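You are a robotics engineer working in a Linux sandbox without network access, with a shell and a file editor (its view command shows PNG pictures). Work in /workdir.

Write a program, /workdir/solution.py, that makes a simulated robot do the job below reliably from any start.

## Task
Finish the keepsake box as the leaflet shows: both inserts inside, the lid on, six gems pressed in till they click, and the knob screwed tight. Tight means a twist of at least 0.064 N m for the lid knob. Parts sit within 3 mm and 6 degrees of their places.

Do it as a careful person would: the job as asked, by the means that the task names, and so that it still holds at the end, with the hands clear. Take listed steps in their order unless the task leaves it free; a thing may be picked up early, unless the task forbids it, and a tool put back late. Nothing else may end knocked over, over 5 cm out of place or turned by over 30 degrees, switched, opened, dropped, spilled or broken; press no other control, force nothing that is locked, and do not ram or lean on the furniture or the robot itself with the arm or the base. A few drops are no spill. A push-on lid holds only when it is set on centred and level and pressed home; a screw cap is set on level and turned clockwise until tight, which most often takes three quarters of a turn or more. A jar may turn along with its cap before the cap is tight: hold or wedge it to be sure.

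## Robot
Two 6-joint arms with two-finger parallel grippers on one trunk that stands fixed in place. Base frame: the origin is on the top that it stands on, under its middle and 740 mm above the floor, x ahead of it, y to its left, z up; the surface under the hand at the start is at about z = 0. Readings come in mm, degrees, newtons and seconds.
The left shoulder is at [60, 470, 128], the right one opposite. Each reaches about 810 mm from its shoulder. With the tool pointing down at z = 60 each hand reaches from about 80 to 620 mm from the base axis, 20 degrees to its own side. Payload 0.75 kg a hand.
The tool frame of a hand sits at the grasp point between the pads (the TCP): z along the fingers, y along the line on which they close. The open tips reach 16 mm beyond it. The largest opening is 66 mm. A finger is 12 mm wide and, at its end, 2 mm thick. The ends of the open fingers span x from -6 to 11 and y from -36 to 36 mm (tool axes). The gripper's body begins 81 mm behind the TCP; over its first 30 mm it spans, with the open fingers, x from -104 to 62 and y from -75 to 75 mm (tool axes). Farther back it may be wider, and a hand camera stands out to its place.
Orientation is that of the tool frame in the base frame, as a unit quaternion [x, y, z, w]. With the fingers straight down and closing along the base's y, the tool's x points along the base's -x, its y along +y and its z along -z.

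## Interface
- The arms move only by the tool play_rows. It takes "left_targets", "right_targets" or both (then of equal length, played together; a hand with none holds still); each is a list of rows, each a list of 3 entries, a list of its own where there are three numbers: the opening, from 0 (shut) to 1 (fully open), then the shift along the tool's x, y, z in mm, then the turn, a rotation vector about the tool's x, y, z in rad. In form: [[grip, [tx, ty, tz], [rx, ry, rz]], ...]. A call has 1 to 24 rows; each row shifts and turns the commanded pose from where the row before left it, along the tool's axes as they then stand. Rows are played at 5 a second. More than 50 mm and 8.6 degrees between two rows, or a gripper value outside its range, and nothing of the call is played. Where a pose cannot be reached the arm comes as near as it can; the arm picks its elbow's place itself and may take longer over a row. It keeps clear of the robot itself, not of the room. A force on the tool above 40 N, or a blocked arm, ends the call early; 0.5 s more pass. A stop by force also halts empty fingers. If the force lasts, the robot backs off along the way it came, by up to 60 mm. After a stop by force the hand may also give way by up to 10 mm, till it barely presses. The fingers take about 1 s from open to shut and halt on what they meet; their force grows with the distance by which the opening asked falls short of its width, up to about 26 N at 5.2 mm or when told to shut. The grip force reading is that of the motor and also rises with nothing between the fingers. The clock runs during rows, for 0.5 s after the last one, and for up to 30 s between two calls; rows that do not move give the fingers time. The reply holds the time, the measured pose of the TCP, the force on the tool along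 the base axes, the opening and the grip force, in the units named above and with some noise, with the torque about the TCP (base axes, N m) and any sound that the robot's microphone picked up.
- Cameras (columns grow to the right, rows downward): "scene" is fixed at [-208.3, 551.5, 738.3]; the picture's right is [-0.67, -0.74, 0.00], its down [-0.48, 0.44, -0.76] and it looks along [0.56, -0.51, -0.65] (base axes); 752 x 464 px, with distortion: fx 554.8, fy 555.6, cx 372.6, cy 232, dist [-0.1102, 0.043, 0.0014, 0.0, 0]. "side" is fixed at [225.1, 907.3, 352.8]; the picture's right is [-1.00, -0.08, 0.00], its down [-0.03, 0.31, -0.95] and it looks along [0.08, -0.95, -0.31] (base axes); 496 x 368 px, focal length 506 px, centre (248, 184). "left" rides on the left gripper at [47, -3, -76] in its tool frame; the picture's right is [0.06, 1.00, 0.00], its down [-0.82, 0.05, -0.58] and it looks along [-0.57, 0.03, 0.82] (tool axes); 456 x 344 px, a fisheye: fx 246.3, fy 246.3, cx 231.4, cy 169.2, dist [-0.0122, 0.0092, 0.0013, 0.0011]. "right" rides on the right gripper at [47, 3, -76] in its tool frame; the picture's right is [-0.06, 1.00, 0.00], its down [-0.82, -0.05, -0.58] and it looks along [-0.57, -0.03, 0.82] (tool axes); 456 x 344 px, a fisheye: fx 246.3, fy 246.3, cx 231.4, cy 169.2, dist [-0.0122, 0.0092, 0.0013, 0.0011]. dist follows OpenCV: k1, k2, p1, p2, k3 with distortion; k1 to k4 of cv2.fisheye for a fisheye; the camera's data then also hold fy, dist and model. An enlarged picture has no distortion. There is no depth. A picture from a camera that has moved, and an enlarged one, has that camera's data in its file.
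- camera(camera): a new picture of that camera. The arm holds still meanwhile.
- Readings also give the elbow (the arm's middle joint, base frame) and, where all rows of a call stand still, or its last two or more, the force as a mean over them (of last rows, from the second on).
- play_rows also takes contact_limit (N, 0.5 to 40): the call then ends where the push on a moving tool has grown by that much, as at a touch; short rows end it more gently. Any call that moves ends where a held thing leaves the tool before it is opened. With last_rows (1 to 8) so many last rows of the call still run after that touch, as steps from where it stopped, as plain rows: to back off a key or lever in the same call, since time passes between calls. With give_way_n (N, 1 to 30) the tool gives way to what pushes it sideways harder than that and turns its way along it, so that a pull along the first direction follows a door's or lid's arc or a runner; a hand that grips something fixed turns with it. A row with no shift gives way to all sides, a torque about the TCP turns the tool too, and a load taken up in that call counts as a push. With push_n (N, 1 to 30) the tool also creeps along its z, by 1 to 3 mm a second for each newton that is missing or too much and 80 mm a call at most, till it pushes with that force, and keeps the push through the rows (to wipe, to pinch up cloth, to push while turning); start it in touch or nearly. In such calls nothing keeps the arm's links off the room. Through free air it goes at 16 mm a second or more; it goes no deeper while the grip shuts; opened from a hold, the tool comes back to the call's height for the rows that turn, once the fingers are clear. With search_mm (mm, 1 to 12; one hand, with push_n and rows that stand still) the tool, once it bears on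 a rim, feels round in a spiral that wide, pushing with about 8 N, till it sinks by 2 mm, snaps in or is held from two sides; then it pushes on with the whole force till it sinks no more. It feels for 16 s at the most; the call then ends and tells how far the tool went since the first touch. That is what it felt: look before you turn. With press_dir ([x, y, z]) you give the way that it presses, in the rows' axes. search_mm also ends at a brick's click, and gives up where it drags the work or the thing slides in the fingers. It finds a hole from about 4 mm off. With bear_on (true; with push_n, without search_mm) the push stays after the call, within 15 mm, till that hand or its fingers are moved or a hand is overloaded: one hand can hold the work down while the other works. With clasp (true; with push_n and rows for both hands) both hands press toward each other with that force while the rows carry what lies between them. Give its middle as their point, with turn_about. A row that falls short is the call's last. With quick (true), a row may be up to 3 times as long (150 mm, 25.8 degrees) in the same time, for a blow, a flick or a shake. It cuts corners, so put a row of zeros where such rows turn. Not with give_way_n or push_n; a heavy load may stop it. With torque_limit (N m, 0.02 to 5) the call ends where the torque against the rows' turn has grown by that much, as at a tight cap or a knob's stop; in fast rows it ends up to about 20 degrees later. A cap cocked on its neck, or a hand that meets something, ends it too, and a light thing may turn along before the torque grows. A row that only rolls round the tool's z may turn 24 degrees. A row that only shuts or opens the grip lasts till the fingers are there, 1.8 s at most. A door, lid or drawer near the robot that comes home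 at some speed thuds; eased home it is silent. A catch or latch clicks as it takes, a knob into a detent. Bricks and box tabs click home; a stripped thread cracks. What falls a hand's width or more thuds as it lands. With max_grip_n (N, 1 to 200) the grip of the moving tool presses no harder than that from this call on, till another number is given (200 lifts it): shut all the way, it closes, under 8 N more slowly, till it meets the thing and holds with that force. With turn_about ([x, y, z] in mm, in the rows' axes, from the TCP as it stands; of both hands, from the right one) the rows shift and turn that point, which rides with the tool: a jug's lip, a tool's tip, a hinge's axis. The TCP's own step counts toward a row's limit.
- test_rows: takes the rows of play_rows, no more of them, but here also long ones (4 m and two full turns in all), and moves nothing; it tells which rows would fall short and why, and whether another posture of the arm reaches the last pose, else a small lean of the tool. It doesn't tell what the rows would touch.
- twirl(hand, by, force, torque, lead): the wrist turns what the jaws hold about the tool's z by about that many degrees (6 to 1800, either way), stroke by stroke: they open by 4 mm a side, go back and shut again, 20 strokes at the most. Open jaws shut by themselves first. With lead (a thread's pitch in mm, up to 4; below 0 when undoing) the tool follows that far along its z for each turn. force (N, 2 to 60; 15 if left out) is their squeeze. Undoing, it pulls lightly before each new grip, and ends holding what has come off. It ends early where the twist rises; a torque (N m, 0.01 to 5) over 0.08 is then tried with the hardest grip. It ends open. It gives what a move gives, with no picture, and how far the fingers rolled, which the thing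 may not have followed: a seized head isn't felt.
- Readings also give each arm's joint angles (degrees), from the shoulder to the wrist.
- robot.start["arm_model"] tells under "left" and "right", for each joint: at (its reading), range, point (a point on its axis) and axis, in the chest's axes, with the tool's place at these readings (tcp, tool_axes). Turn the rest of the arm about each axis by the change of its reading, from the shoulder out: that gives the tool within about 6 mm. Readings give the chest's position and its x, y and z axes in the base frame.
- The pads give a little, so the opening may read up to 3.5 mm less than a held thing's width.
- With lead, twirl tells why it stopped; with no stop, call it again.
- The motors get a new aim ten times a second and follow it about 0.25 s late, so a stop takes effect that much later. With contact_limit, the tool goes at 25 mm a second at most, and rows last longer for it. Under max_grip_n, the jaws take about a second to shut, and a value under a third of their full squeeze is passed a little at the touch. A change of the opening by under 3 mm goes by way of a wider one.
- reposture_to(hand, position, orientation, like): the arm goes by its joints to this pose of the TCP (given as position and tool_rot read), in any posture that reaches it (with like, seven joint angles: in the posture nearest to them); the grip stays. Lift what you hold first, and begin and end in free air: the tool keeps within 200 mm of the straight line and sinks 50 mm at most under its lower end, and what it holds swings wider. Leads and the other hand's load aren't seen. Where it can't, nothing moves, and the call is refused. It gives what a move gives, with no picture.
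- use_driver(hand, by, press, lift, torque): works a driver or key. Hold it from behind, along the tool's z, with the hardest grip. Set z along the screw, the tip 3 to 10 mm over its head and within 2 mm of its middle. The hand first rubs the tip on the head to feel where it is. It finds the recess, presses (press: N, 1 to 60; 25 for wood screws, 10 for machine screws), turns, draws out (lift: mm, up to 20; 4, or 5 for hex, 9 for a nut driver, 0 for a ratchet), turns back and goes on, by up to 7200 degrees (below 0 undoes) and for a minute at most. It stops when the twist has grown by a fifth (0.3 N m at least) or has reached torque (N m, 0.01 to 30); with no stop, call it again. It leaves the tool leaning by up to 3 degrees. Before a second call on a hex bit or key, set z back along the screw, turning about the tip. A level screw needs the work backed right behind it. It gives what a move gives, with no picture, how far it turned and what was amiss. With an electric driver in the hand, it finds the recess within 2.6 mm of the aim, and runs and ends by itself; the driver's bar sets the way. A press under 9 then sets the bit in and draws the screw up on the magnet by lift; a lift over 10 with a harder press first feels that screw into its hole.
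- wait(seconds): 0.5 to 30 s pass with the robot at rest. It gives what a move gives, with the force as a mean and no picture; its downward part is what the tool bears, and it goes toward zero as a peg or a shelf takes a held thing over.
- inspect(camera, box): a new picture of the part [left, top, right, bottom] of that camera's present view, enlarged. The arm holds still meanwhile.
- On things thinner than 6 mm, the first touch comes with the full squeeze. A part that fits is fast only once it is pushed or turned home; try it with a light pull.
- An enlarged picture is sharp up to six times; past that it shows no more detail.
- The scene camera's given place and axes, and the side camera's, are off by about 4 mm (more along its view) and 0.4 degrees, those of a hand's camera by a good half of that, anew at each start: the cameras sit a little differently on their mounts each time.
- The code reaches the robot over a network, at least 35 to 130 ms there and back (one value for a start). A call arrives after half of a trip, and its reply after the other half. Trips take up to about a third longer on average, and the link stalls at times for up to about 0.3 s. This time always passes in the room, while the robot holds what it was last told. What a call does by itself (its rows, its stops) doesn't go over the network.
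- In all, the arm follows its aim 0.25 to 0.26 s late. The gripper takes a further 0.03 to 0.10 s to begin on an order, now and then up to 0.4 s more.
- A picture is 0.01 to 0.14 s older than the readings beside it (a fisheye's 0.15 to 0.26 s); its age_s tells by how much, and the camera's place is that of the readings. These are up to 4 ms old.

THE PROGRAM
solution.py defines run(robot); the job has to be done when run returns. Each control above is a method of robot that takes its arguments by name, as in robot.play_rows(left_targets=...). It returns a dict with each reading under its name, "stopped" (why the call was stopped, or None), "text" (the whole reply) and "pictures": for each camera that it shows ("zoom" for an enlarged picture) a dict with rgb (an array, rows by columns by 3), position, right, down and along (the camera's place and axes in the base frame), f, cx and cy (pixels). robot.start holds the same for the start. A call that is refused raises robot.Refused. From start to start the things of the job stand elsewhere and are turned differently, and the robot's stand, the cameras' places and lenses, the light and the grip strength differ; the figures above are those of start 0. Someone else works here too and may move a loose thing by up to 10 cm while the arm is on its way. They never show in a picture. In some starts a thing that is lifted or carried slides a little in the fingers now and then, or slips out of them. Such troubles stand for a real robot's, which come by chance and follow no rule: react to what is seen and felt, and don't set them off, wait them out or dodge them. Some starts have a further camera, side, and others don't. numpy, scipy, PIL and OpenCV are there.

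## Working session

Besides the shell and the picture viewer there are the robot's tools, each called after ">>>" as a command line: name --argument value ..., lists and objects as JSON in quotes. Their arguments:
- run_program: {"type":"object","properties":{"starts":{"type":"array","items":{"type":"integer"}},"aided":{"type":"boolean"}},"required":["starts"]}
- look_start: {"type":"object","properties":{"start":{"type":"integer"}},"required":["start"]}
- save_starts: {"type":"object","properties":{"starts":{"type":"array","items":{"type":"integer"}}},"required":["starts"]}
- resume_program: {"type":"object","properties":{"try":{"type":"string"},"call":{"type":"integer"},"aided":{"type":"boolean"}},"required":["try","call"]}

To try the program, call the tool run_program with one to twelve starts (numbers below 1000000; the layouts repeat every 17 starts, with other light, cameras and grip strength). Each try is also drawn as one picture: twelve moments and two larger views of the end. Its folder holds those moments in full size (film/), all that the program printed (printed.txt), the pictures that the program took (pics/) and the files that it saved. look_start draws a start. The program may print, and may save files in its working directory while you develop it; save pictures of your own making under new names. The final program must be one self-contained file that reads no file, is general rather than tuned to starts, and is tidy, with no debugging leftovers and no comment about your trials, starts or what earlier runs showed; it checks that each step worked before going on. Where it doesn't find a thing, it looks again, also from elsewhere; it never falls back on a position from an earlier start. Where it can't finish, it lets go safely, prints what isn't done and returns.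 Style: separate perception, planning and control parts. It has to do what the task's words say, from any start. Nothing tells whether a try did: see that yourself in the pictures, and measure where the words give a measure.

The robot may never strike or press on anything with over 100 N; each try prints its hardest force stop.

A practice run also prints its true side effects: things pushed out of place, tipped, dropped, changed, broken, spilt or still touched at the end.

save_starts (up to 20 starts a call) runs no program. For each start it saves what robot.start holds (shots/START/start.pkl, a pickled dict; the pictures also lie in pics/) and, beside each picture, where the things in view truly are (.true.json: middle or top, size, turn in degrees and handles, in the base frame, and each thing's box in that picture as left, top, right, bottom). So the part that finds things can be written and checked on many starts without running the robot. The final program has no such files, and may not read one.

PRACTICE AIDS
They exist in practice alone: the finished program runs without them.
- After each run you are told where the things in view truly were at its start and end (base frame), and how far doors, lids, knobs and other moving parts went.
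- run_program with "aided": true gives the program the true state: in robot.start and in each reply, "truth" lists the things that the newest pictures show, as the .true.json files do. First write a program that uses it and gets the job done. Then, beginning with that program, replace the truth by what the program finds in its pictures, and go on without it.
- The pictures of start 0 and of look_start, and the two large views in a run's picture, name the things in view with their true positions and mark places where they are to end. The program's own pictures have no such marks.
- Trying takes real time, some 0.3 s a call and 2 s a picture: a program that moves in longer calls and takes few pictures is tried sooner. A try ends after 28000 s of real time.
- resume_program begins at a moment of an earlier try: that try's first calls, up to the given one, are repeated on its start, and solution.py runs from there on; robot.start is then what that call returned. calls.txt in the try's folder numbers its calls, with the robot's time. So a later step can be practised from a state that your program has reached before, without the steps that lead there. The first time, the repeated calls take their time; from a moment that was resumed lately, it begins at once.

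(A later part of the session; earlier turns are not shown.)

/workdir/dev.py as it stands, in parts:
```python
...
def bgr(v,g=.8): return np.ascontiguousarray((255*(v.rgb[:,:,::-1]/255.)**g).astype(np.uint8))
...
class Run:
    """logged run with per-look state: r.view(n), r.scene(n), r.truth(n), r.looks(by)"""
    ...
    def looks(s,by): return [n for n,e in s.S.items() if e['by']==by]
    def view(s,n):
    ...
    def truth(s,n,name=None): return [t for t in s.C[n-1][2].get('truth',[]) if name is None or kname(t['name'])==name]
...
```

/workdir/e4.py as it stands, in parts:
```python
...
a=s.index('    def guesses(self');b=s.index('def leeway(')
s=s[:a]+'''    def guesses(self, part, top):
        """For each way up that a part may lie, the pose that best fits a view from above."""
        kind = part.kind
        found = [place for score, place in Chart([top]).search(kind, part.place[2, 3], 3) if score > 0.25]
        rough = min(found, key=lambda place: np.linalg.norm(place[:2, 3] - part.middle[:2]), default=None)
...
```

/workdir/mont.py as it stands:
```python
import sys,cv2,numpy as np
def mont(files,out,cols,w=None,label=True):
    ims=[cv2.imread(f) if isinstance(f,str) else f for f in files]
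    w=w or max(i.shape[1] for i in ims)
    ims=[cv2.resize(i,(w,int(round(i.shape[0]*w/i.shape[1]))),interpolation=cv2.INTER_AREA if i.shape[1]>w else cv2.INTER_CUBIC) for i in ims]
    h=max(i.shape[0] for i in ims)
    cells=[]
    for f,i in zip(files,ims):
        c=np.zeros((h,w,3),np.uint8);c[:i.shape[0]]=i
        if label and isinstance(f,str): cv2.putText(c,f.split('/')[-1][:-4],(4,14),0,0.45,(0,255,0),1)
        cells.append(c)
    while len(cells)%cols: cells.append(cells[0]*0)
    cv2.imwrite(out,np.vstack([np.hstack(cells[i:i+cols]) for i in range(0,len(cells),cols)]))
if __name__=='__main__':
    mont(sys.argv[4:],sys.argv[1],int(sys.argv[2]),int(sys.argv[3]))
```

>>> run_program --starts '[119,120,121,122,124,126,129,131]' --aided true

```text
start 119: the program ran to its end; ended at 795 s after 343 calls; force stops 0; side effects: none; picture: runs/023_start119/film.png
truly, at the start (base frame, mm): ring insert middle [264.0, 269.0, 20.0], turned -128.0 degrees; earring insert middle [213.0, -136.0, 19.0], turned 92.0 degrees; keepsake box lid middle [393.0, 331.0, 20.0], turned 109.0 degrees; oval gem middle [527.0, -203.0, 6.0], turned -135.0 degrees; oval gem middle [295.0, -22.0, 14.0], turned 38.0 degrees; square gem middle [210.0, -290.0, 14.0], turned -93.0 degrees; square gem middle [474.0, -224.0, 14.0], turned -24.0 degrees; round gem middle [229.0, 3.0, 14.0], turned -153.0 degrees; round gem middle [330.0, -104.0, 14.0], turned -132.0 degrees; lid knob middle [334.0, -392.0, 14.0], turned -29.0 degrees; yellow oval gem middle [320.0, -173.0, 14.0], turned -70.0 degrees; red square gem middle [265.0, -228.0, 14.0], turned -70.0 degrees; keepsake box middle [370.0, 37.0, 28.0], turned -90.0 degrees; keepsake box project board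 middle [350.0, 37.0, 4.0], turned -90.0 degrees; keepsake box leaflet middle [600.0, 37.0, 133.0], turned -90.0 degrees; pink t-shirt middle [326.0, 577.0, 32.0], its own corners (two of the hem, then the upper outer ends) [[240.0, 562.0, 2.0], [318.0, 581.0, 1.0], [374.0, 478.0, 1.0], [269.0, 650.0, 1.0]], the middle of its top edge [415.0, 549.0, 2.0], 20% lying open
truly, at the end (base frame, mm): ring insert middle [370.0, 93.0, 26.0], turned -90.0 degrees; earring insert middle [305.0, -34.0, 19.0], turned 77.0 degrees; keepsake box lid middle [393.0, 331.0, 20.0], turned 109.0 degrees; oval gem middle [527.0, -203.0, 6.0], turned -135.0 degrees; oval gem middle [273.0, -19.0, 14.0], turned 3.0 degrees; square gem middle [210.0, -290.0, 14.0], turned -93.0 degrees; square gem middle [474.0, -224.0, 14.0], turned -24.0 degrees; round gem middle [229.0, 3.0, 14.0], turned -153.0 degrees; round gem middle [330.0, -104.0, 14.0], turned -132.0 degrees; lid knob middle [334.0, -392.0, 14.0], turned -29.0 degrees; red square gem middle [265.0, -228.0, 14.0], turned -70.0 degrees; pink t-shirt middle [326.0, 577.0, 32.0], its own corners (two of the hem, then the upper outer ends) [[240.0, 562.0, 2.0], [318.0, 581.0, 1.0], [374.0, 478.0, 1.0], [269.0, 650.0, 1.0]], the middle of its top edge [415.0, 549.0, 2.0], 20% lying open; yellow oval gem middle [320.0, -173.0, 14.0], turned -70.0 degrees; keepsake box middle [370.0, 41.0, 28.0], turned -90.0 degrees; keepsake box project board middle [350.0, 37.0, 4.0], turned -90.0 degrees
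Fitting the earring insert: injected drop at [332. -36.  97.].
Fitting the earring insert: the earring insert won't lie so that it can be fitted.
Fitting the earring insert: what was taken for the earring insert is something else, or lies upside down.
Fitting the earring insert: what was taken for the earring insert is something else, or lies upside down.
Fitting the earring insert: what was taken for the earring insert is something else, or lies upside down.
Fitting the earring insert: what was taken for the earring insert is something else, or lies upside down.
Fitting the earring insert: what was taken for the earring insert is something else, or lies upside down.
Not done: the earring insert, the lid, the left oval gem, the right oval gem, the left square gem, the right square gem, the left round gem, the right round gem, the knob.

start 120: the program ran to its end; ended at 674 s after 278 calls; force stops 0; side effects: none; picture: runs/023_start120/film.png
truly, at the start (base frame, mm): ring insert middle [278.0, 351.0, 20.0], turned 105.0 degrees; earring insert middle [167.0, -109.0, 16.0], turned 33.0 degrees; keepsake box lid middle [499.0, 360.0, 20.0], turned -1.0 degrees; oval gem middle [435.0, 14.0, 14.0], turned -30.0 degrees; oval gem middle [465.0, -88.0, 14.0], turned -12.0 degrees; square gem middle [294.0, -3.0, 14.0], turned 54.0 degrees; square gem middle [348.0, -74.0, 14.0], turned 145.0 degrees; round gem middle [239.0, 81.0, 14.0], turned 105.0 degrees; round gem middle [484.0, -263.0, 14.0], turned 2.0 degrees; lid knob middle [227.0, -10.0, 22.0], turned -21.0 degrees; yellow oval gem middle [320.0, -123.0, 14.0], turned -70.0 degrees; red square gem middle [265.0, -178.0, 14.0], turned -70.0 degrees; keepsake box middle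 [370.0, 87.0, 28.0], turned -90.0 degrees; keepsake box project board middle [350.0, 87.0, 4.0], turned -90.0 degrees; keepsake box leaflet middle [600.0, 87.0, 133.0], turned -90.0 degrees
truly, at the end (base frame, mm): ring insert middle [366.0, 145.0, 60.0], turned 91.0 degrees; earring insert middle [354.0, 28.0, 59.0], turned -80.0 degrees; keepsake box lid middle [499.0, 360.0, 20.0], turned -1.0 degrees; oval gem middle [435.0, 14.0, 14.0], turned -30.0 degrees; oval gem middle [465.0, -88.0, 14.0], turned -12.0 degrees; square gem middle [294.0, -3.0, 14.0], turned 54.0 degrees; square gem middle [348.0, -74.0, 14.0], turned 145.0 degrees; round gem middle [239.0, 81.0, 14.0], turned 105.0 degrees; round gem middle [484.0, -263.0, 14.0], turned 2.0 degrees; lid knob middle [227.0, -10.0, 22.0], turned -21.0 degrees; red square gem middle [265.0, -178.0, 14.0], turned -70.0 degrees; pink t-shirt middle [326.0, 627.0, 32.0], its own corners (two of the hem, then the upper outer ends) [[240.0, 612.0, 2.0], [317.0, 631.0, 1.0], [374.0, 528.0, 1.0], [269.0, 700.0, 1.0]], the middle of its top edge [415.0, 599.0, 2.0], 20% lying open; yellow oval gem middle [320.0, -123.0, 14.0], turned -70.0 degrees; keepsake box middle [370.0, 87.0, 28.0], turned -90.0 degrees; keepsake box project board middle [350.0, 87.0, 4.0], turned -90.0 degrees
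Fitting the ring insert: injected drop at [366. 142.  94.].
Fitting the ring insert: no hand can take the ring insert where it lies.
Fitting the earring insert: injected drop at [349.  29. 101.].
Fitting the earring insert: the box isn't in sight.
Fitting the earring insert: the box isn't in sight.
Fitting the earring insert: the box isn't where it was.
Fitting the earring insert: the box isn't in sight.
Fitting the earring insert: the box isn't in sight.
Fitting the earring insert: the box isn't where it was.
Not done: the earring insert, the lid, the left oval gem, the right oval gem, the left square gem, the right square gem, the left round gem, the right round gem, the knob.

start 121: the program ran to its end; ended at 2123 s after 898 calls; force stops 0; side effects: none; picture: runs/023_start121/film.png
truly, at the start (base frame, mm): ring insert middle [224.0, 361.0, 20.0], turned 116.0 degrees; earring insert middle [186.0, -42.0, 19.0], turned 149.0 degrees; keepsake box lid middle [356.0, 384.0, 20.0], turned -74.0 degrees; oval gem middle [207.0, 269.0, 14.0], turned -180.0 degrees; oval gem middle [281.0, -292.0, 6.0], turned -41.0 degrees; square gem middle [96.0, -134.0, 6.0], turned 106.0 degrees; square gem middle [431.0, -258.0, 14.0], turned 49.0 degrees; round gem middle [421.0, 181.0, 14.0], turned 112.0 degrees; round gem middle [460.0, -185.0, 6.0], turned -171.0 degrees; lid knob middle [110.0, 87.0, 14.0], turned 93.0 degrees; keepsake box middle [320.0, 87.0, 28.0], turned -90.0 degrees; yellow oval gem middle [270.0, -123.0, 14.0], turned -70.0 degrees; keepsake box project board middle [300.0, 87.0, 4.0], turned -90.0 degrees; red square gem middle [215.0, -178.0, 14.0], turned -70.0 degrees; keepsake box leaflet middle [555.0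, 90.0, 133.0], turned -91.0 degrees
truly, at the end (base frame, mm): ring insert middle [320.0, 139.0, 26.0], turned 89.0 degrees; earring insert middle [320.0, 35.0, 25.0], turned 90.0 degrees; keepsake box lid middle [319.0, 87.0, 54.0], turned -91.0 degrees; oval gem middle [320.0, 123.0, 64.0], turned -90.0 degrees; oval gem middle [319.0, 51.0, 64.0], turned 89.0 degrees; square gem middle [320.0, 149.0, 64.0], turned 90.0 degrees; square gem middle [319.0, 25.0, 64.0], turned 90.0 degrees; round gem middle [320.0, 174.0, 64.0], turned 85.0 degrees; round gem middle [318.0, 0.0, 64.0], turned -112.0 degrees; lid knob middle [319.0, 87.0, 71.0], turned 143.0 degrees; pink t-shirt middle [276.0, 627.0, 32.0], its own corners (two of the hem, then the upper outer ends) [[190.0, 612.0, 2.0], [267.0, 631.0, 1.0], [324.0, 528.0, 1.0], [219.0, 700.0, 1.0]], the middle of its top edge [365.0, 599.0, 2.0], 20% lying open; red square gem middle [215.0, -178.0, 14.0], turned -70.0 degrees; yellow oval gem middle [270.0, -123.0, 14.0], turned -70.0 degrees; keepsake box middle [319.0, 87.0, 28.0], turned -90.0 degrees; keepsake box project board middle [300.0, 87.0, 4.0], turned -90.0 degrees
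Fitting the earring insert: injected drop at [300.  37.  93.].
Fitting the earring insert: the earring insert slipped out of the fingers.
Fitting the lid: injected drop at [322. 131.  91.].
Fitting the lid: the lid isn't where it was.
Fitting the left square gem: injected drop at [308. 136. 104.].
Fitting the knob: injected drop at [223.  88. 112.].
The keepsake box is finished.

start 122: the program ran to its end; ended at 560 s after 233 calls; force stops 0; side effects: none; picture: runs/023_start122/film.png
truly, at the start (base frame, mm): ring insert middle [218.0, 71.0, 20.0], turned 63.0 degrees; earring insert middle [264.0, -305.0, 19.0], turned 12.0 degrees; keepsake box lid middle [261.0, 245.0, 20.0], turned -23.0 degrees; oval gem middle [240.0, -166.0, 14.0], turned -29.0 degrees; oval gem middle [221.0, -71.0, 14.0], turned 149.0 degrees; square gem middle [145.0, 21.0, 6.0], turned 132.0 degrees; square gem middle [442.0, -145.0, 14.0], turned -155.0 degrees; round gem middle [115.0, -157.0, 6.0], turned -147.0 degrees; round gem middle [490.0, -276.0, 14.0], turned -92.0 degrees; lid knob middle [342.0, -220.0, 22.0], turned 117.0 degrees; yellow oval gem middle [320.0, -173.0, 14.0], turned -70.0 degrees; red square gem middle [265.0, -228.0, 14.0], turned -70.0 degrees; keepsake box middle [370.0, 37.0, 28.0], turned -90.0 degrees; keepsake box project board middle [350.0, 37.0, 4.0], turned -90.0 degrees; keepsake box leaflet middle [609.0, 1.0, 133.0], turned -90.0 degrees
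truly, at the end (base frame, mm): ring insert middle [368.0, 87.0, 50.0], turned 89.0 degrees; earring insert middle [264.0, -305.0, 19.0], turned 12.0 degrees; keepsake box lid middle [261.0, 245.0, 20.0], turned -23.0 degrees; oval gem middle [240.0, -166.0, 14.0], turned -29.0 degrees; oval gem middle [221.0, -71.0, 14.0], turned 149.0 degrees; square gem middle [145.0, 21.0, 6.0], turned 132.0 degrees; square gem middle [442.0, -145.0, 14.0], turned -155.0 degrees; round gem middle [115.0, -157.0, 6.0], turned -147.0 degrees; round gem middle [490.0, -276.0, 14.0], turned -92.0 degrees; lid knob middle [342.0, -220.0, 22.0], turned 117.0 degrees; red square gem middle [265.0, -228.0, 14.0], turned -70.0 degrees; pink t-shirt middle [326.0, 576.0, 32.0], its own corners (two of the hem, then the upper outer ends) [[241.0, 562.0, 2.0], [318.0, 580.0, 1.0], [374.0, 478.0, 1.0], [269.0, 650.0, 1.0]], the middle of its top edge [416.0, 549.0, 2.0], 20% lying open; yellow oval gem middle [320.0, -173.0, 14.0], turned -70.0 degrees; keepsake box middle [370.0, 37.0, 28.0], turned -90.0 degrees; keepsake box project board middle [350.0, 37.0, 4.0], turned -90.0 degrees
Fitting the ring insert: injected drop at [360.  79.  96.].
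Fitting the ring insert: no hand can take the ring insert where it lies.
Fitting the ring insert: no hand can take the ring insert where it lies.
Fitting the ring insert: no hand can take the ring insert where it lies.
Fitting the ring insert: no hand can take the ring insert where it lies.
Fitting the ring insert: no hand can take the ring insert where it lies.
Fitting the ring insert: no hand can take the ring insert where it lies.
Not done: the ring insert, the earring insert, the lid, the left oval gem, the right oval gem, the left square gem, the right square gem, the left round gem, the right round gem, the knob.

start 124: the program ran to its end; ended at 598 s after 238 calls; force stops 0; side effects: none; picture: runs/023_start124/film.png
truly, at the start (base frame, mm): ring insert middle [226.0, 63.0, 20.0], turned -74.0 degrees; earring insert middle [428.0, -386.0, 16.0], turned -2.0 degrees; keepsake box lid middle [433.0, 272.0, 20.0], turned 93.0 degrees; oval gem middle [275.0, -133.0, 14.0], turned -15.0 degrees; oval gem middle [243.0, -347.0, 14.0], turned -30.0 degrees; square gem middle [131.0, -57.0, 6.0], turned -3.0 degrees; square gem middle [432.0, 8.0, 14.0], turned 11.0 degrees; round gem middle [510.0, -293.0, 6.0], turned 135.0 degrees; round gem middle [556.0, -279.0, 6.0], turned 110.0 degrees; lid knob middle [417.0, -452.0, 14.0], turned -130.0 degrees; yellow oval gem middle [320.0, -223.0, 14.0], turned -70.0 degrees; red square gem middle [265.0, -278.0, 14.0], turned -70.0 degrees; keepsake box middle [370.0, -13.0, 28.0], turned -90.0 degrees; keepsake box project board middle [350.0, -13.0, 4.0], turned -90.0 degrees; keepsake box leaflet middle [602.0, 12.0, 133.0], turned -90.0 degrees
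truly, at the end (base frame, mm): ring insert middle [370.0, 38.0, 50.0], turned -90.0 degrees; earring insert middle [428.0, -386.0, 16.0], turned -2.0 degrees; keepsake box lid middle [433.0, 272.0, 20.0], turned 93.0 degrees; oval gem middle [275.0, -133.0, 14.0], turned -15.0 degrees; oval gem middle [243.0, -347.0, 14.0], turned -30.0 degrees; square gem middle [131.0, -57.0, 6.0], turned -3.0 degrees; square gem middle [432.0, 8.0, 14.0], turned 11.0 degrees; round gem middle [510.0, -293.0, 6.0], turned 135.0 degrees; round gem middle [556.0, -279.0, 6.0], turned 110.0 degrees; lid knob middle [417.0, -452.0, 14.0], turned -130.0 degrees; red square gem middle [265.0, -278.0, 14.0], turned -70.0 degrees; pink t-shirt middle [326.0, 527.0, 32.0], its own corners (two of the hem, then the upper outer ends) [[240.0, 512.0, 2.0], [318.0, 531.0, 1.0], [374.0, 428.0, 1.0], [269.0, 600.0, 1.0]], the middle of its top edge [415.0, 499.0, 2.0], 20% lying open; yellow oval gem middle [320.0, -223.0, 14.0], turned -70.0 degrees
Fitting the ring insert: injected drop at [363.  24. 101.].
Fitting the ring insert: no hand can take the ring insert where it lies.
Fitting the ring insert: no hand can take the ring insert where it lies.
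Fitting the ring insert: no hand can take the ring insert where it lies.
Fitting the ring insert: no hand can take the ring insert where it lies.
Fitting the ring insert: the ring insert isn't where it was.
Fitting the ring insert: no hand can take the ring insert where it lies.
Not done: the ring insert, the earring insert, the lid, the left oval gem, the right oval gem, the left square gem, the right square gem, the left round gem, the right round gem, the knob.

start 126: the program ran to its end; ended at 1021 s after 419 calls; force stops 0; side effects: none; picture: runs/023_start126/film.png
truly, at the start (base frame, mm): ring insert middle [206.0, 394.0, 20.0], turned 38.0 degrees; earring insert middle [188.0, -282.0, 18.0], turned -139.0 degrees; keepsake box lid middle [354.0, 370.0, 20.0], turned -77.0 degrees; oval gem middle [155.0, 43.0, 14.0], turned 65.0 degrees; oval gem middle [247.0, -22.0, 14.0], turned -111.0 degrees; square gem middle [171.0, -202.0, 14.0], turned -30.0 degrees; square gem middle [197.0, 167.0, 14.0], turned 166.0 degrees; round gem middle [444.0, -251.0, 14.0], turned -178.0 degrees; round gem middle [254.0, 55.0, 14.0], turned 19.0 degrees; lid knob middle [344.0, -151.0, 22.0], turned -166.0 degrees; pink t-shirt middle [276.0, 626.0, 32.0], its own corners (two of the hem, then the upper outer ends) [[191.0, 612.0, 2.0], [268.0, 630.0, 1.0], [324.0, 528.0, 1.0], [219.0, 700.0, 1.0]], the middle of its top edge [366.0, 599.0, 2.0], 20% lying open; red square gem middle [215.0, -178.0, 14.0], turned -70.0 degrees; yellow oval gem middle [270.0, -123.0, 14.0], turned -70.0 degrees
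truly, at the end (base frame, mm): ring insert middle [321.0, 144.0, 26.0], turned -90.0 degrees; earring insert middle [321.0, 30.0, 49.0], turned 91.0 degrees; keepsake box lid middle [325.0, 89.0, 69.0], turned -88.0 degrees; oval gem middle [155.0, 43.0, 14.0], turned 65.0 degrees; oval gem middle [247.0, -22.0, 14.0], turned -111.0 degrees; square gem middle [171.0, -202.0, 14.0], turned -30.0 degrees; square gem middle [197.0, 167.0, 14.0], turned 166.0 degrees; round gem middle [444.0, -251.0, 14.0], turned -178.0 degrees; round gem middle [254.0, 55.0, 14.0], turned 19.0 degrees; lid knob middle [344.0, -151.0, 22.0], turned -166.0 degrees; pink t-shirt middle [276.0, 626.0, 32.0], its own corners (two of the hem, then the upper outer ends) [[191.0, 612.0, 2.0], [268.0, 630.0, 1.0], [324.0, 528.0, 1.0], [219.0, 700.0, 1.0]], the middle of its top edge [366.0, 599.0, 2.0], 20% lying open; red square gem middle [215.0, -178.0, 14.0], turned -70.0 degrees; yellow oval gem middle [270.0, -123.0, 14.0], turned -70.0 degrees; keepsake box middle [321.0, 93.0, 28.0], turned -90.0 degrees; keepsake box project board middle [300.0, 87.0, 4.0], turned -90.0 degrees
Fitting the earring insert: the earring insert isn't where it was.
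Fitting the earring insert: injected drop at [323.  25. 112.].
Fitting the lid: injected drop at [334. 182.  91.].
Fitting the lid: the lid isn't in its seat.
Fitting the lid: what was taken for the lid is something else, or lies upside down.
Fitting the lid: the lid isn't where it was.
Fitting the lid: what was taken for the lid is something else, or lies upside down.
Fitting the lid: what was taken for the lid is something else, or lies upside down.
Fitting the lid: the lid isn't where it was.
Not done: the lid, the left oval gem, the right oval gem, the left square gem, the right square gem, the left round gem, the right round gem, the knob.

start 129: the program ran to its end; ended at 1267 s after 507 calls; force stops 0; side effects: none; picture: runs/023_start129/film.png
truly, at the start (base frame, mm): ring insert middle [182.0, 256.0, 20.0], turned 105.0 degrees; earring insert middle [402.0, 15.0, 19.0], turned -97.0 degrees; keepsake box lid middle [302.0, 386.0, 20.0], turned 88.0 degrees; oval gem middle [316.0, -269.0, 14.0], turned -3.0 degrees; oval gem middle [160.0, -168.0, 14.0], turned 2.0 degrees; square gem middle [396.0, -130.0, 14.0], turned -47.0 degrees; square gem middle [265.0, -188.0, 14.0], turned 70.0 degrees; round gem middle [294.0, -346.0, 6.0], turned 23.0 degrees; round gem middle [171.0, 99.0, 14.0], turned -83.0 degrees; lid knob middle [446.0, -271.0, 22.0], turned 152.0 degrees; keepsake box middle [320.0, 87.0, 28.0], turned -90.0 degrees; keepsake box project board middle [300.0, 87.0, 4.0], turned -90.0 degrees; yellow oval gem middle [270.0, -123.0, 14.0], turned -70.0 degrees; red square gem middle [215.0, -178.0, 14.0], turned -70.0 degrees; keepsake box leaflet middle [559.0, 72.0, 133.0], turned -91.0 degrees;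 pink t-shirt middle [276.0, 627.0, 32.0], its own corners (two of the hem, then the upper outer ends) [[190.0, 612.0, 2.0], [267.0, 631.0, 1.0], [324.0, 528.0, 1.0], [219.0, 700.0, 1.0]], the middle of its top edge [365.0, 599.0, 2.0], 20% lying open
truly, at the end (base frame, mm): ring insert middle [313.0, 145.0, 26.0], turned 92.0 degrees; earring insert middle [319.0, 42.0, 37.0], turned -87.0 degrees; keepsake box lid middle [395.0, 117.0, 20.0], turned 90.0 degrees; oval gem middle [316.0, -269.0, 14.0], turned -3.0 degrees; oval gem middle [160.0, -168.0, 14.0], turned 2.0 degrees; square gem middle [396.0, -130.0, 14.0], turned -47.0 degrees; square gem middle [265.0, -188.0, 14.0], turned 70.0 degrees; round gem middle [294.0, -346.0, 6.0], turned 23.0 degrees; round gem middle [171.0, 99.0, 14.0], turned -83.0 degrees; lid knob middle [446.0, -271.0, 22.0], turned 152.0 degrees; pink t-shirt middle [276.0, 627.0, 32.0], its own corners (two of the hem, then the upper outer ends) [[190.0, 612.0, 2.0], [267.0, 631.0, 1.0], [324.0, 528.0, 1.0], [219.0, 700.0, 1.0]], the middle of its top edge [365.0, 599.0, 2.0], 20% lying open; red square gem middle [215.0, -178.0, 14.0], turned -70.0 degrees; yellow oval gem middle [270.0, -123.0, 14.0], turned -70.0 degrees; keepsake box middle [316.0, 94.0, 28.0], turned -87.0 degrees; keepsake box project board middle [300.0, 87.0, 4.0], turned -90.0 degrees
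Fitting the earring insert: injected drop at [323.  55. 114.].
Fitting the lid: injected drop at [314. 146.  88.].
Fitting the lid: the lid doesn't go in.
Fitting the lid: the lid doesn't go in.
Fitting the lid: the lid doesn't go in.
Fitting the lid: the lid doesn't go in.
Fitting the lid: the lid doesn't go in.
Fitting the lid: the lid doesn't go in.
Not done: the lid, the left oval gem, the right oval gem, the left square gem, the right square gem, the left round gem, the right round gem, the knob.

start 131: the program ran to its end; ended at 2058 s after 881 calls; force stops 0; side effects: none; picture: runs/023_start131/film.png
truly, at the start (base frame, mm): ring insert middle [167.0, 309.0, 20.0], turned 57.0 degrees; earring insert middle [230.0, -280.0, 18.0], turned -10.0 degrees; keepsake box lid middle [400.0, 263.0, 20.0], turned -87.0 degrees; oval gem middle [309.0, 249.0, 14.0], turned 93.0 degrees; oval gem middle [409.0, -84.0, 14.0], turned -84.0 degrees; square gem middle [271.0, -194.0, 14.0], turned 61.0 degrees; square gem middle [184.0, -102.0, 14.0], turned 21.0 degrees; round gem middle [316.0, -54.0, 14.0], turned 162.0 degrees; round gem middle [173.0, -201.0, 14.0], turned 38.0 degrees; lid knob middle [397.0, -133.0, 22.0], turned 111.0 degrees; yellow oval gem middle [270.0, -123.0, 14.0], turned -70.0 degrees; keepsake box middle [320.0, 87.0, 28.0], turned -90.0 degrees; red square gem middle [215.0, -178.0, 14.0], turned -70.0 degrees; keepsake box project board middle [300.0, 87.0, 4.0], turned -90.0 degrees; keepsake box leaflet middle [550.0, 87.0, 133.0], turned -90.0 degrees
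truly, at the end (base frame, mm): ring insert middle [321.0, 141.0, 26.0], turned 90.0 degrees; earring insert middle [320.0, 37.0, 25.0], turned -90.0 degrees; keepsake box lid middle [319.0, 89.0, 54.0], turned -90.0 degrees; oval gem middle [320.0, 125.0, 64.0], turned 89.0 degrees; oval gem middle [319.0, 53.0, 64.0], turned -90.0 degrees; square gem middle [319.0, 27.0, 64.0], turned -1.0 degrees; square gem middle [320.0, 151.0, 64.0], turned 177.0 degrees; round gem middle [320.0, 176.0, 64.0], turned -1.0 degrees; round gem middle [319.0, 2.0, 64.0], turned 58.0 degrees; lid knob middle [319.0, 89.0, 71.0], turned 65.0 degrees; pink t-shirt middle [276.0, 627.0, 32.0], its own corners (two of the hem, then the upper outer ends) [[190.0, 612.0, 2.0], [267.0, 631.0, 1.0], [324.0, 528.0, 1.0], [219.0, 700.0, 1.0]], the middle of its top edge [365.0, 599.0, 2.0], 20% lying open; red square gem middle [215.0, -178.0, 14.0], turned -70.0 degrees; yellow oval gem middle [268.0, -125.0, 14.0], turned -76.0 degrees; keepsake box middle [320.0, 89.0, 28.0], turned -90.0 degrees; keepsake box project board middle [300.0, 87.0, 4.0], turned -90.0 degrees
Fitting the earring insert: injected drop at [290. -77. 113.].
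Fitting the lid: injected drop at [346. 146.  91.].
Fitting the left square gem: injected drop at [310. 139. 112.].
Fitting the knob: injected drop at [301.  71. 115.].
The keepsake box is finished.
```

```bash
cd /workdir && export OMP_NUM_THREADS=1; cp -r src src_v23; for s in 120 126 129 122 124; do echo == $s; grep -h -B1 "SEATED? the .* insert" runs/023_start$s/notes.txt | grep -v "^--" | tr -s ' ' | cut -c1-140 | paste - - | sed 's/\[[^]]*\] \[\([^]]*\)\]\t.*insert /\1 /' | head -4; done; for k in "ring" "earring"; do echo "$k seated-true supports: $(grep -h -B1 "SEATED? the $k insert True .*2[56].0\] " runs/02[01]*/notes.txt | grep " seated" | sed 's/.*insert \[//' | awk '{print $1}' | sort -n | tr '\n' ' ')"; done; echo; grep -h "DRAG\|drawn\|lies\|PLAN" runs/023_start119/notes.txt | tr -s ' ' | cut -c1-110 | sed -n 5,20p; grep -B7 "slipped" runs/023_start121/notes.txt | tr -s ' ' | cut -c1-110
```

```text
== 120
71 seated ring insert [0.01 0.25 0.14 0.45 0.2 ] 160 1. 0.98 False [366.0, 145.0, 60.0] 0 91.00
101 seated ring insert [0.29 0.39 0.21 0.4 0.39] 114 1. 0.55 True [366.0, 145.0, 60.0] 0 91.00
== 126
65 seated ring insert [0.62 0.42 0.48 0.48 0.54] 102 0.99 0.62 True [320.0, 143.0, 26.0] 0 -90.00
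105 seated earring insert [0.31 0.39 0.31 0.26 0.21 0.22] 203 0. 0. False [216.0, -354.0, 11.0] 0 -114.00
157 seated earring insert [0.51 0.3 0.19 0.27 0.66 0.34] 184 0.99 0.57 True [321.0, 34.0, 42.0] 23 89.00
== 129
61 seated ring insert [0.5 0.31 0.45 0.28 0.16 0.39] 133 1. 0.86 True [320.0, 147.0, 26.0] 0 90.00
109 seated earring insert [0.27 0.3 0.21 0.26 0.25] 220 0.86 0.8  True [322.0, 44.0, 37.0] 42 -89.00
== 122
73 seated ring insert [0.19 0.25 0.23 0.3 0.37 0.51 0.12] 135 0.91 0.67 False [368.0, 87.0, 50.0] 51 89.00
104 seated ring insert [0.26 0.28 0.31 0.27 0.37 0.44 0.19] 150 0.96 0.67 False [368.0, 87.0, 50.0] 51 89.00
135 seated ring insert [0.26 0.28 0.33 0.27 0.29 0.45] 149 0.98 0.67 False [368.0, 87.0, 50.0] 51 89.00
167 seated ring insert [0.25 0.32 0.31 0.39 0.37 0.25 0.29] 147 1. 0.84 False [368.0, 87.0, 50.0] 51 89.00
== 124
71 seated ring insert [0.18 0.33 0.22 0.49 0.23] 143 1. 0.82 False [369.0, 38.0, 50.0] 50 -90.00
102 seated ring insert [0.19 0.28 0.19 0.48 0.21] 143 1. 0.82 False [369.0, 38.0, 50.0] 50 -90.00
134 seated ring insert [0.25 0.28 0.22 0.24 0.28 0.51] 142 1. 0.67 False [369.0, 38.0, 50.0] 50 -90.00
166 seated ring insert [0.16 0.32 0.23 0.5 0.38 0.15] 138 1. 0.81 False [369.0, 38.0, 50.0] 50 -90.00
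ring seated-true supports: 0.34 0.39 0.41 0.43 0.43 0.45 0.46 0.46 0.46 0.46 0.51 0.53 0.54 0.54 0.54 0.56 0.58 0.63 0.64 0.68 
earring seated-true supports: 0.41 0.52 0.52 0.54 0.58 0.58 0.59 0.59 0.61 0.64 0.64 0.67 0.68 0.68 0.68 0.69 0.69 0.7 0.72 0.73 

110 lies [315.31 -36.72 30.36] 88.86 88.57
110 DRAG earring insert right [-34.98 1.29 -0. ] [317.9 -38.22 69.36]
118 drawn [-36.3 -1.96 -17.64 -2.07 0.86 0.32]
121 lies [308.1 -40.78 31.83] 88.22 77.26
121 DRAG earring insert right [-34.16 7.63 -0. ] [310.7 -42.28 70.84]
129 drawn [-34.17 2.84 -21.01 -2.34 1.17 -0.15]
132 lies [305.4 -26.75 31.07] 96.82 75.82
132 DRAG earring insert right [-34. 8.3 0. ] [308. -28.25 70.23]
139 drawn [-31.9 5.23 -17.4 -1.85 0.79 0.06]
142 lies [305.69 -24.64 30.83] 93.54 76.25
142 DRAG earring insert right [-34.02 8.23 0. ] [308.29 -26.14 69.87]
152 drawn [-32.37 4.52 -18.14 -1.99 0.71 -0.05]
155 lies [305.94 -24.49 31.07] 93.48 76.34
155 DRAG earring insert right [-34.02 8.21 0. ] [308.53 -25.99 70.11]
162 drawn [-33.8 6.39 -16.28 -1.96 0.82 0.2 ]
165 lies [305.86 -24.19 31.09] 92.98 76.21
149 fit earring insert 0.81 0.79 542 [ 0.04 -0.08 0.01 0.21 0. 0.01]
150 poised 1 1.12 [ 0.05 -0.34 -0.16]
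152 lowered [ 0.07 0.39 0.3 0.04 -0.16 -0.11]
153 gripped 44.90 46.00
155 fit earring insert 0.78 0.71 263 [ 0.12 -0.53 0.28 -0.02 0.28 -0.08]
155 hold [-0.94 -0.05 0.01 0.44 -0.06 -0.02] 44.90
156 REPLY left None stopped in row 24 (left hand): the held thing left the tool; the commanded pose is now the
156 SETBACK the earring insert the earring insert slipped out of the fingers
```

```bash
cd /workdir && export OMP_NUM_THREADS=1; rm -f v/a.png; python3 - <<'E'
from dev import *
ims=[]
for s,k,idx in ((119,'examine',(2,3,9)),(120,'sits',(0,1)),(122,'sits',(0,1)),(124,'sits',(1,)),(126,'sits',(4,5)),(129,'sits',(2,3))):
    r=Run(f'023_start{s}')
    for i in idx:
        n=r.looks(k)[i];im=bgr(r.view(n));cv2.putText(im,f'{s} {n}',(4,20),0,.7,(0,255,0),2);ims.append(im)
        print(s,n,[(t['name'][:4],t['centre'],t['tilt']) for t in r.truth(n) if 'insert' in t['name']])
mont(ims,'v/a.png',4,300)
E
```

```text
119 110 [('ring', [370.0, 93.0, 26.0], 0), ('earr', [313.0, -35.0, 31.0], 90)]
119 121 [('ring', [370.0, 93.0, 26.0], 0), ('earr', [307.0, -34.0, 25.0], 164)]
119 185 [('ring', [370.0, 93.0, 26.0], 0), ('earr', [305.0, -34.0, 19.0], 180)]
120 69 [('ring', [366.0, 145.0, 60.0], 0), ('earr', [167.0, -109.0, 16.0], 6)]
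120 71 [('ring', [366.0, 145.0, 60.0], 0), ('earr', [167.0, -109.0, 16.0], 6)]
122 71 [('ring', [368.0, 87.0, 50.0], 51), ('earr', [264.0, -305.0, 19.0], 0)]
122 73 [('ring', [368.0, 87.0, 50.0], 51), ('earr', [264.0, -305.0, 19.0], 0)]
124 71 [('ring', [369.0, 38.0, 50.0], 50), ('earr', [428.0, -386.0, 16.0], 13)]
126 154 [('ring', [320.0, 143.0, 26.0], 0), ('earr', [321.0, 34.0, 42.0], 23)]
126 157 [('ring', [320.0, 143.0, 26.0], 0), ('earr', [321.0, 34.0, 42.0], 23)]
129 107 [('ring', [320.0, 147.0, 26.0], 0), ('earr', [322.0, 44.0, 37.0], 42)]
129 109 [('ring', [320.0, 147.0, 26.0], 0), ('earr', [322.0, 44.0, 37.0], 42)]
```

View /workdir/v/a.png

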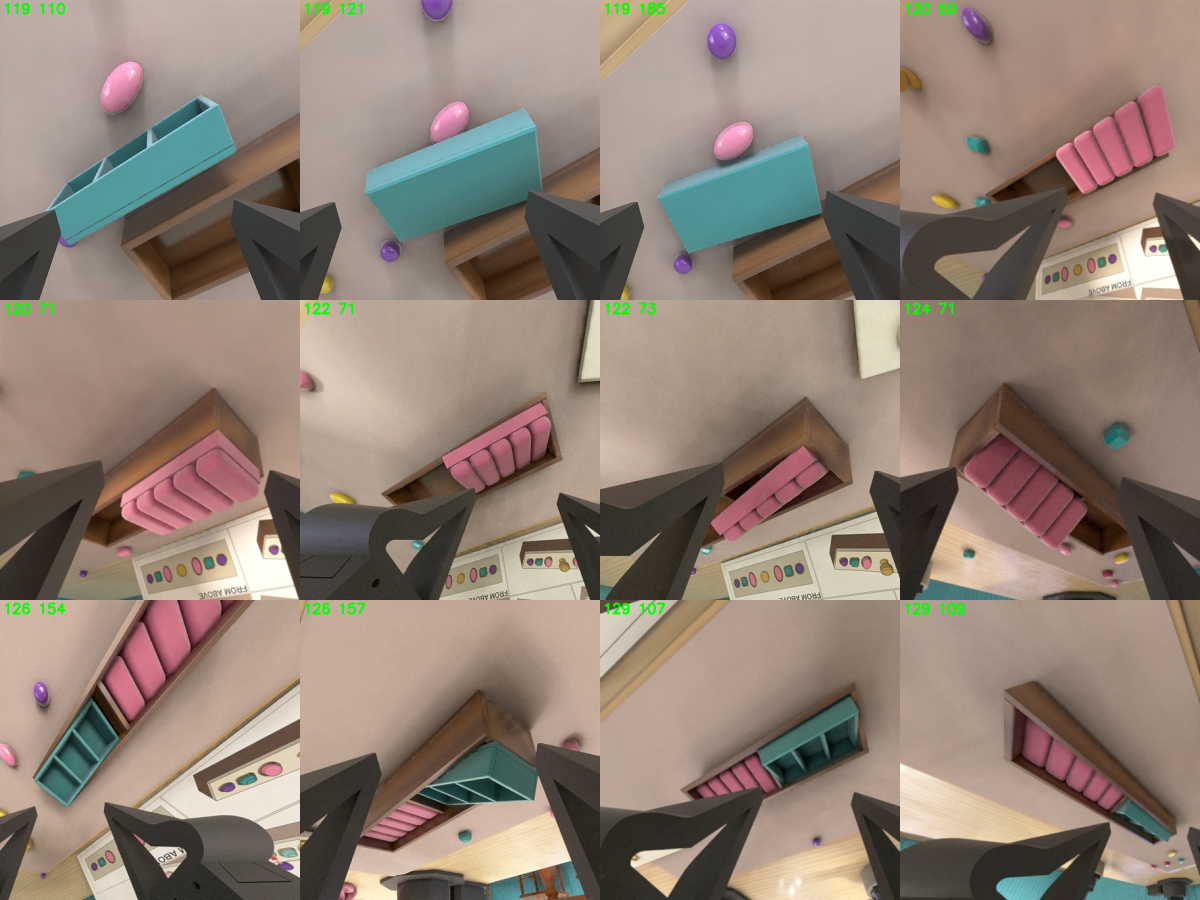

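```bash
cd /workdir && ls && wc -l src/*.py && cat mk.sh
```

```text
__pycache__
dev.py
e1.py
e2.py
e3.py
e4.py
e5.py
e6.py
e7.py
e8.py
exp_head.py
inject.py
mk.sh
mkexp.sh
mkres.py
mkset.py
mont.py
o1.txt
o2.txt
pics
plot.py
r1.py
r2.py
r3.py
rec.py
replay.py
runs
set.pkl
shots
solution.py
src
src_v17
src_v19
src_v20
src_v21
src_v23
start0
sub.py
t1.py
t10.py
t11.py
t12.py
t13.py
t14.py
t15.py
t16.py
t17.py
t18.py
t19.py
t2.py
t20.py
t21.py
t22.py
t23.py
t24.py
t25.py
t26.py
t27.py
t28.py
t29.py
t3.py
t30.py
t31.py
t32.py
t33.py
t34.py
t35.py
t36.py
t37.py
t38.py
t39.py
t4.py
t40.py
t41.py
t42.py
t43.py
t44.py
t45.py
t46.py
t47.py
t48.py
t49.py
t5.py
t50.py
t51.py
t52.py
t53.py
t54.py
t55.py
t56.py
t57.py
t58.py
t59.py
t6.py
t60.py
t61.py
t62.py
t63.py
t64.py
t65.py
t66.py
t67.py
t68.py
t7.py
t70.py
t71.py
t72.py
t73.py
t74.py
t75.py
t76.py
t77.py
t78.py
t79.py
t8.py
t9.py
undef.py
v
    67 src/a_geom.py
    91 src/b_kin.py
   241 src/d_view.py
   273 src/e_parts.py
    71 src/f_calib.py
   110 src/g_find.py
   281 src/h_scene.py
   358 src/k_plan.py
   229 src/m_arm.py
   360 src/p_job.py
  2081 total
#!/bin/bash
# mk.sh [extra.py] : development build with the recorder
cd /workdir; cat src/[a-y]_*.py $1 rec.py > solution.py; python3 -m py_compile solution.py
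```

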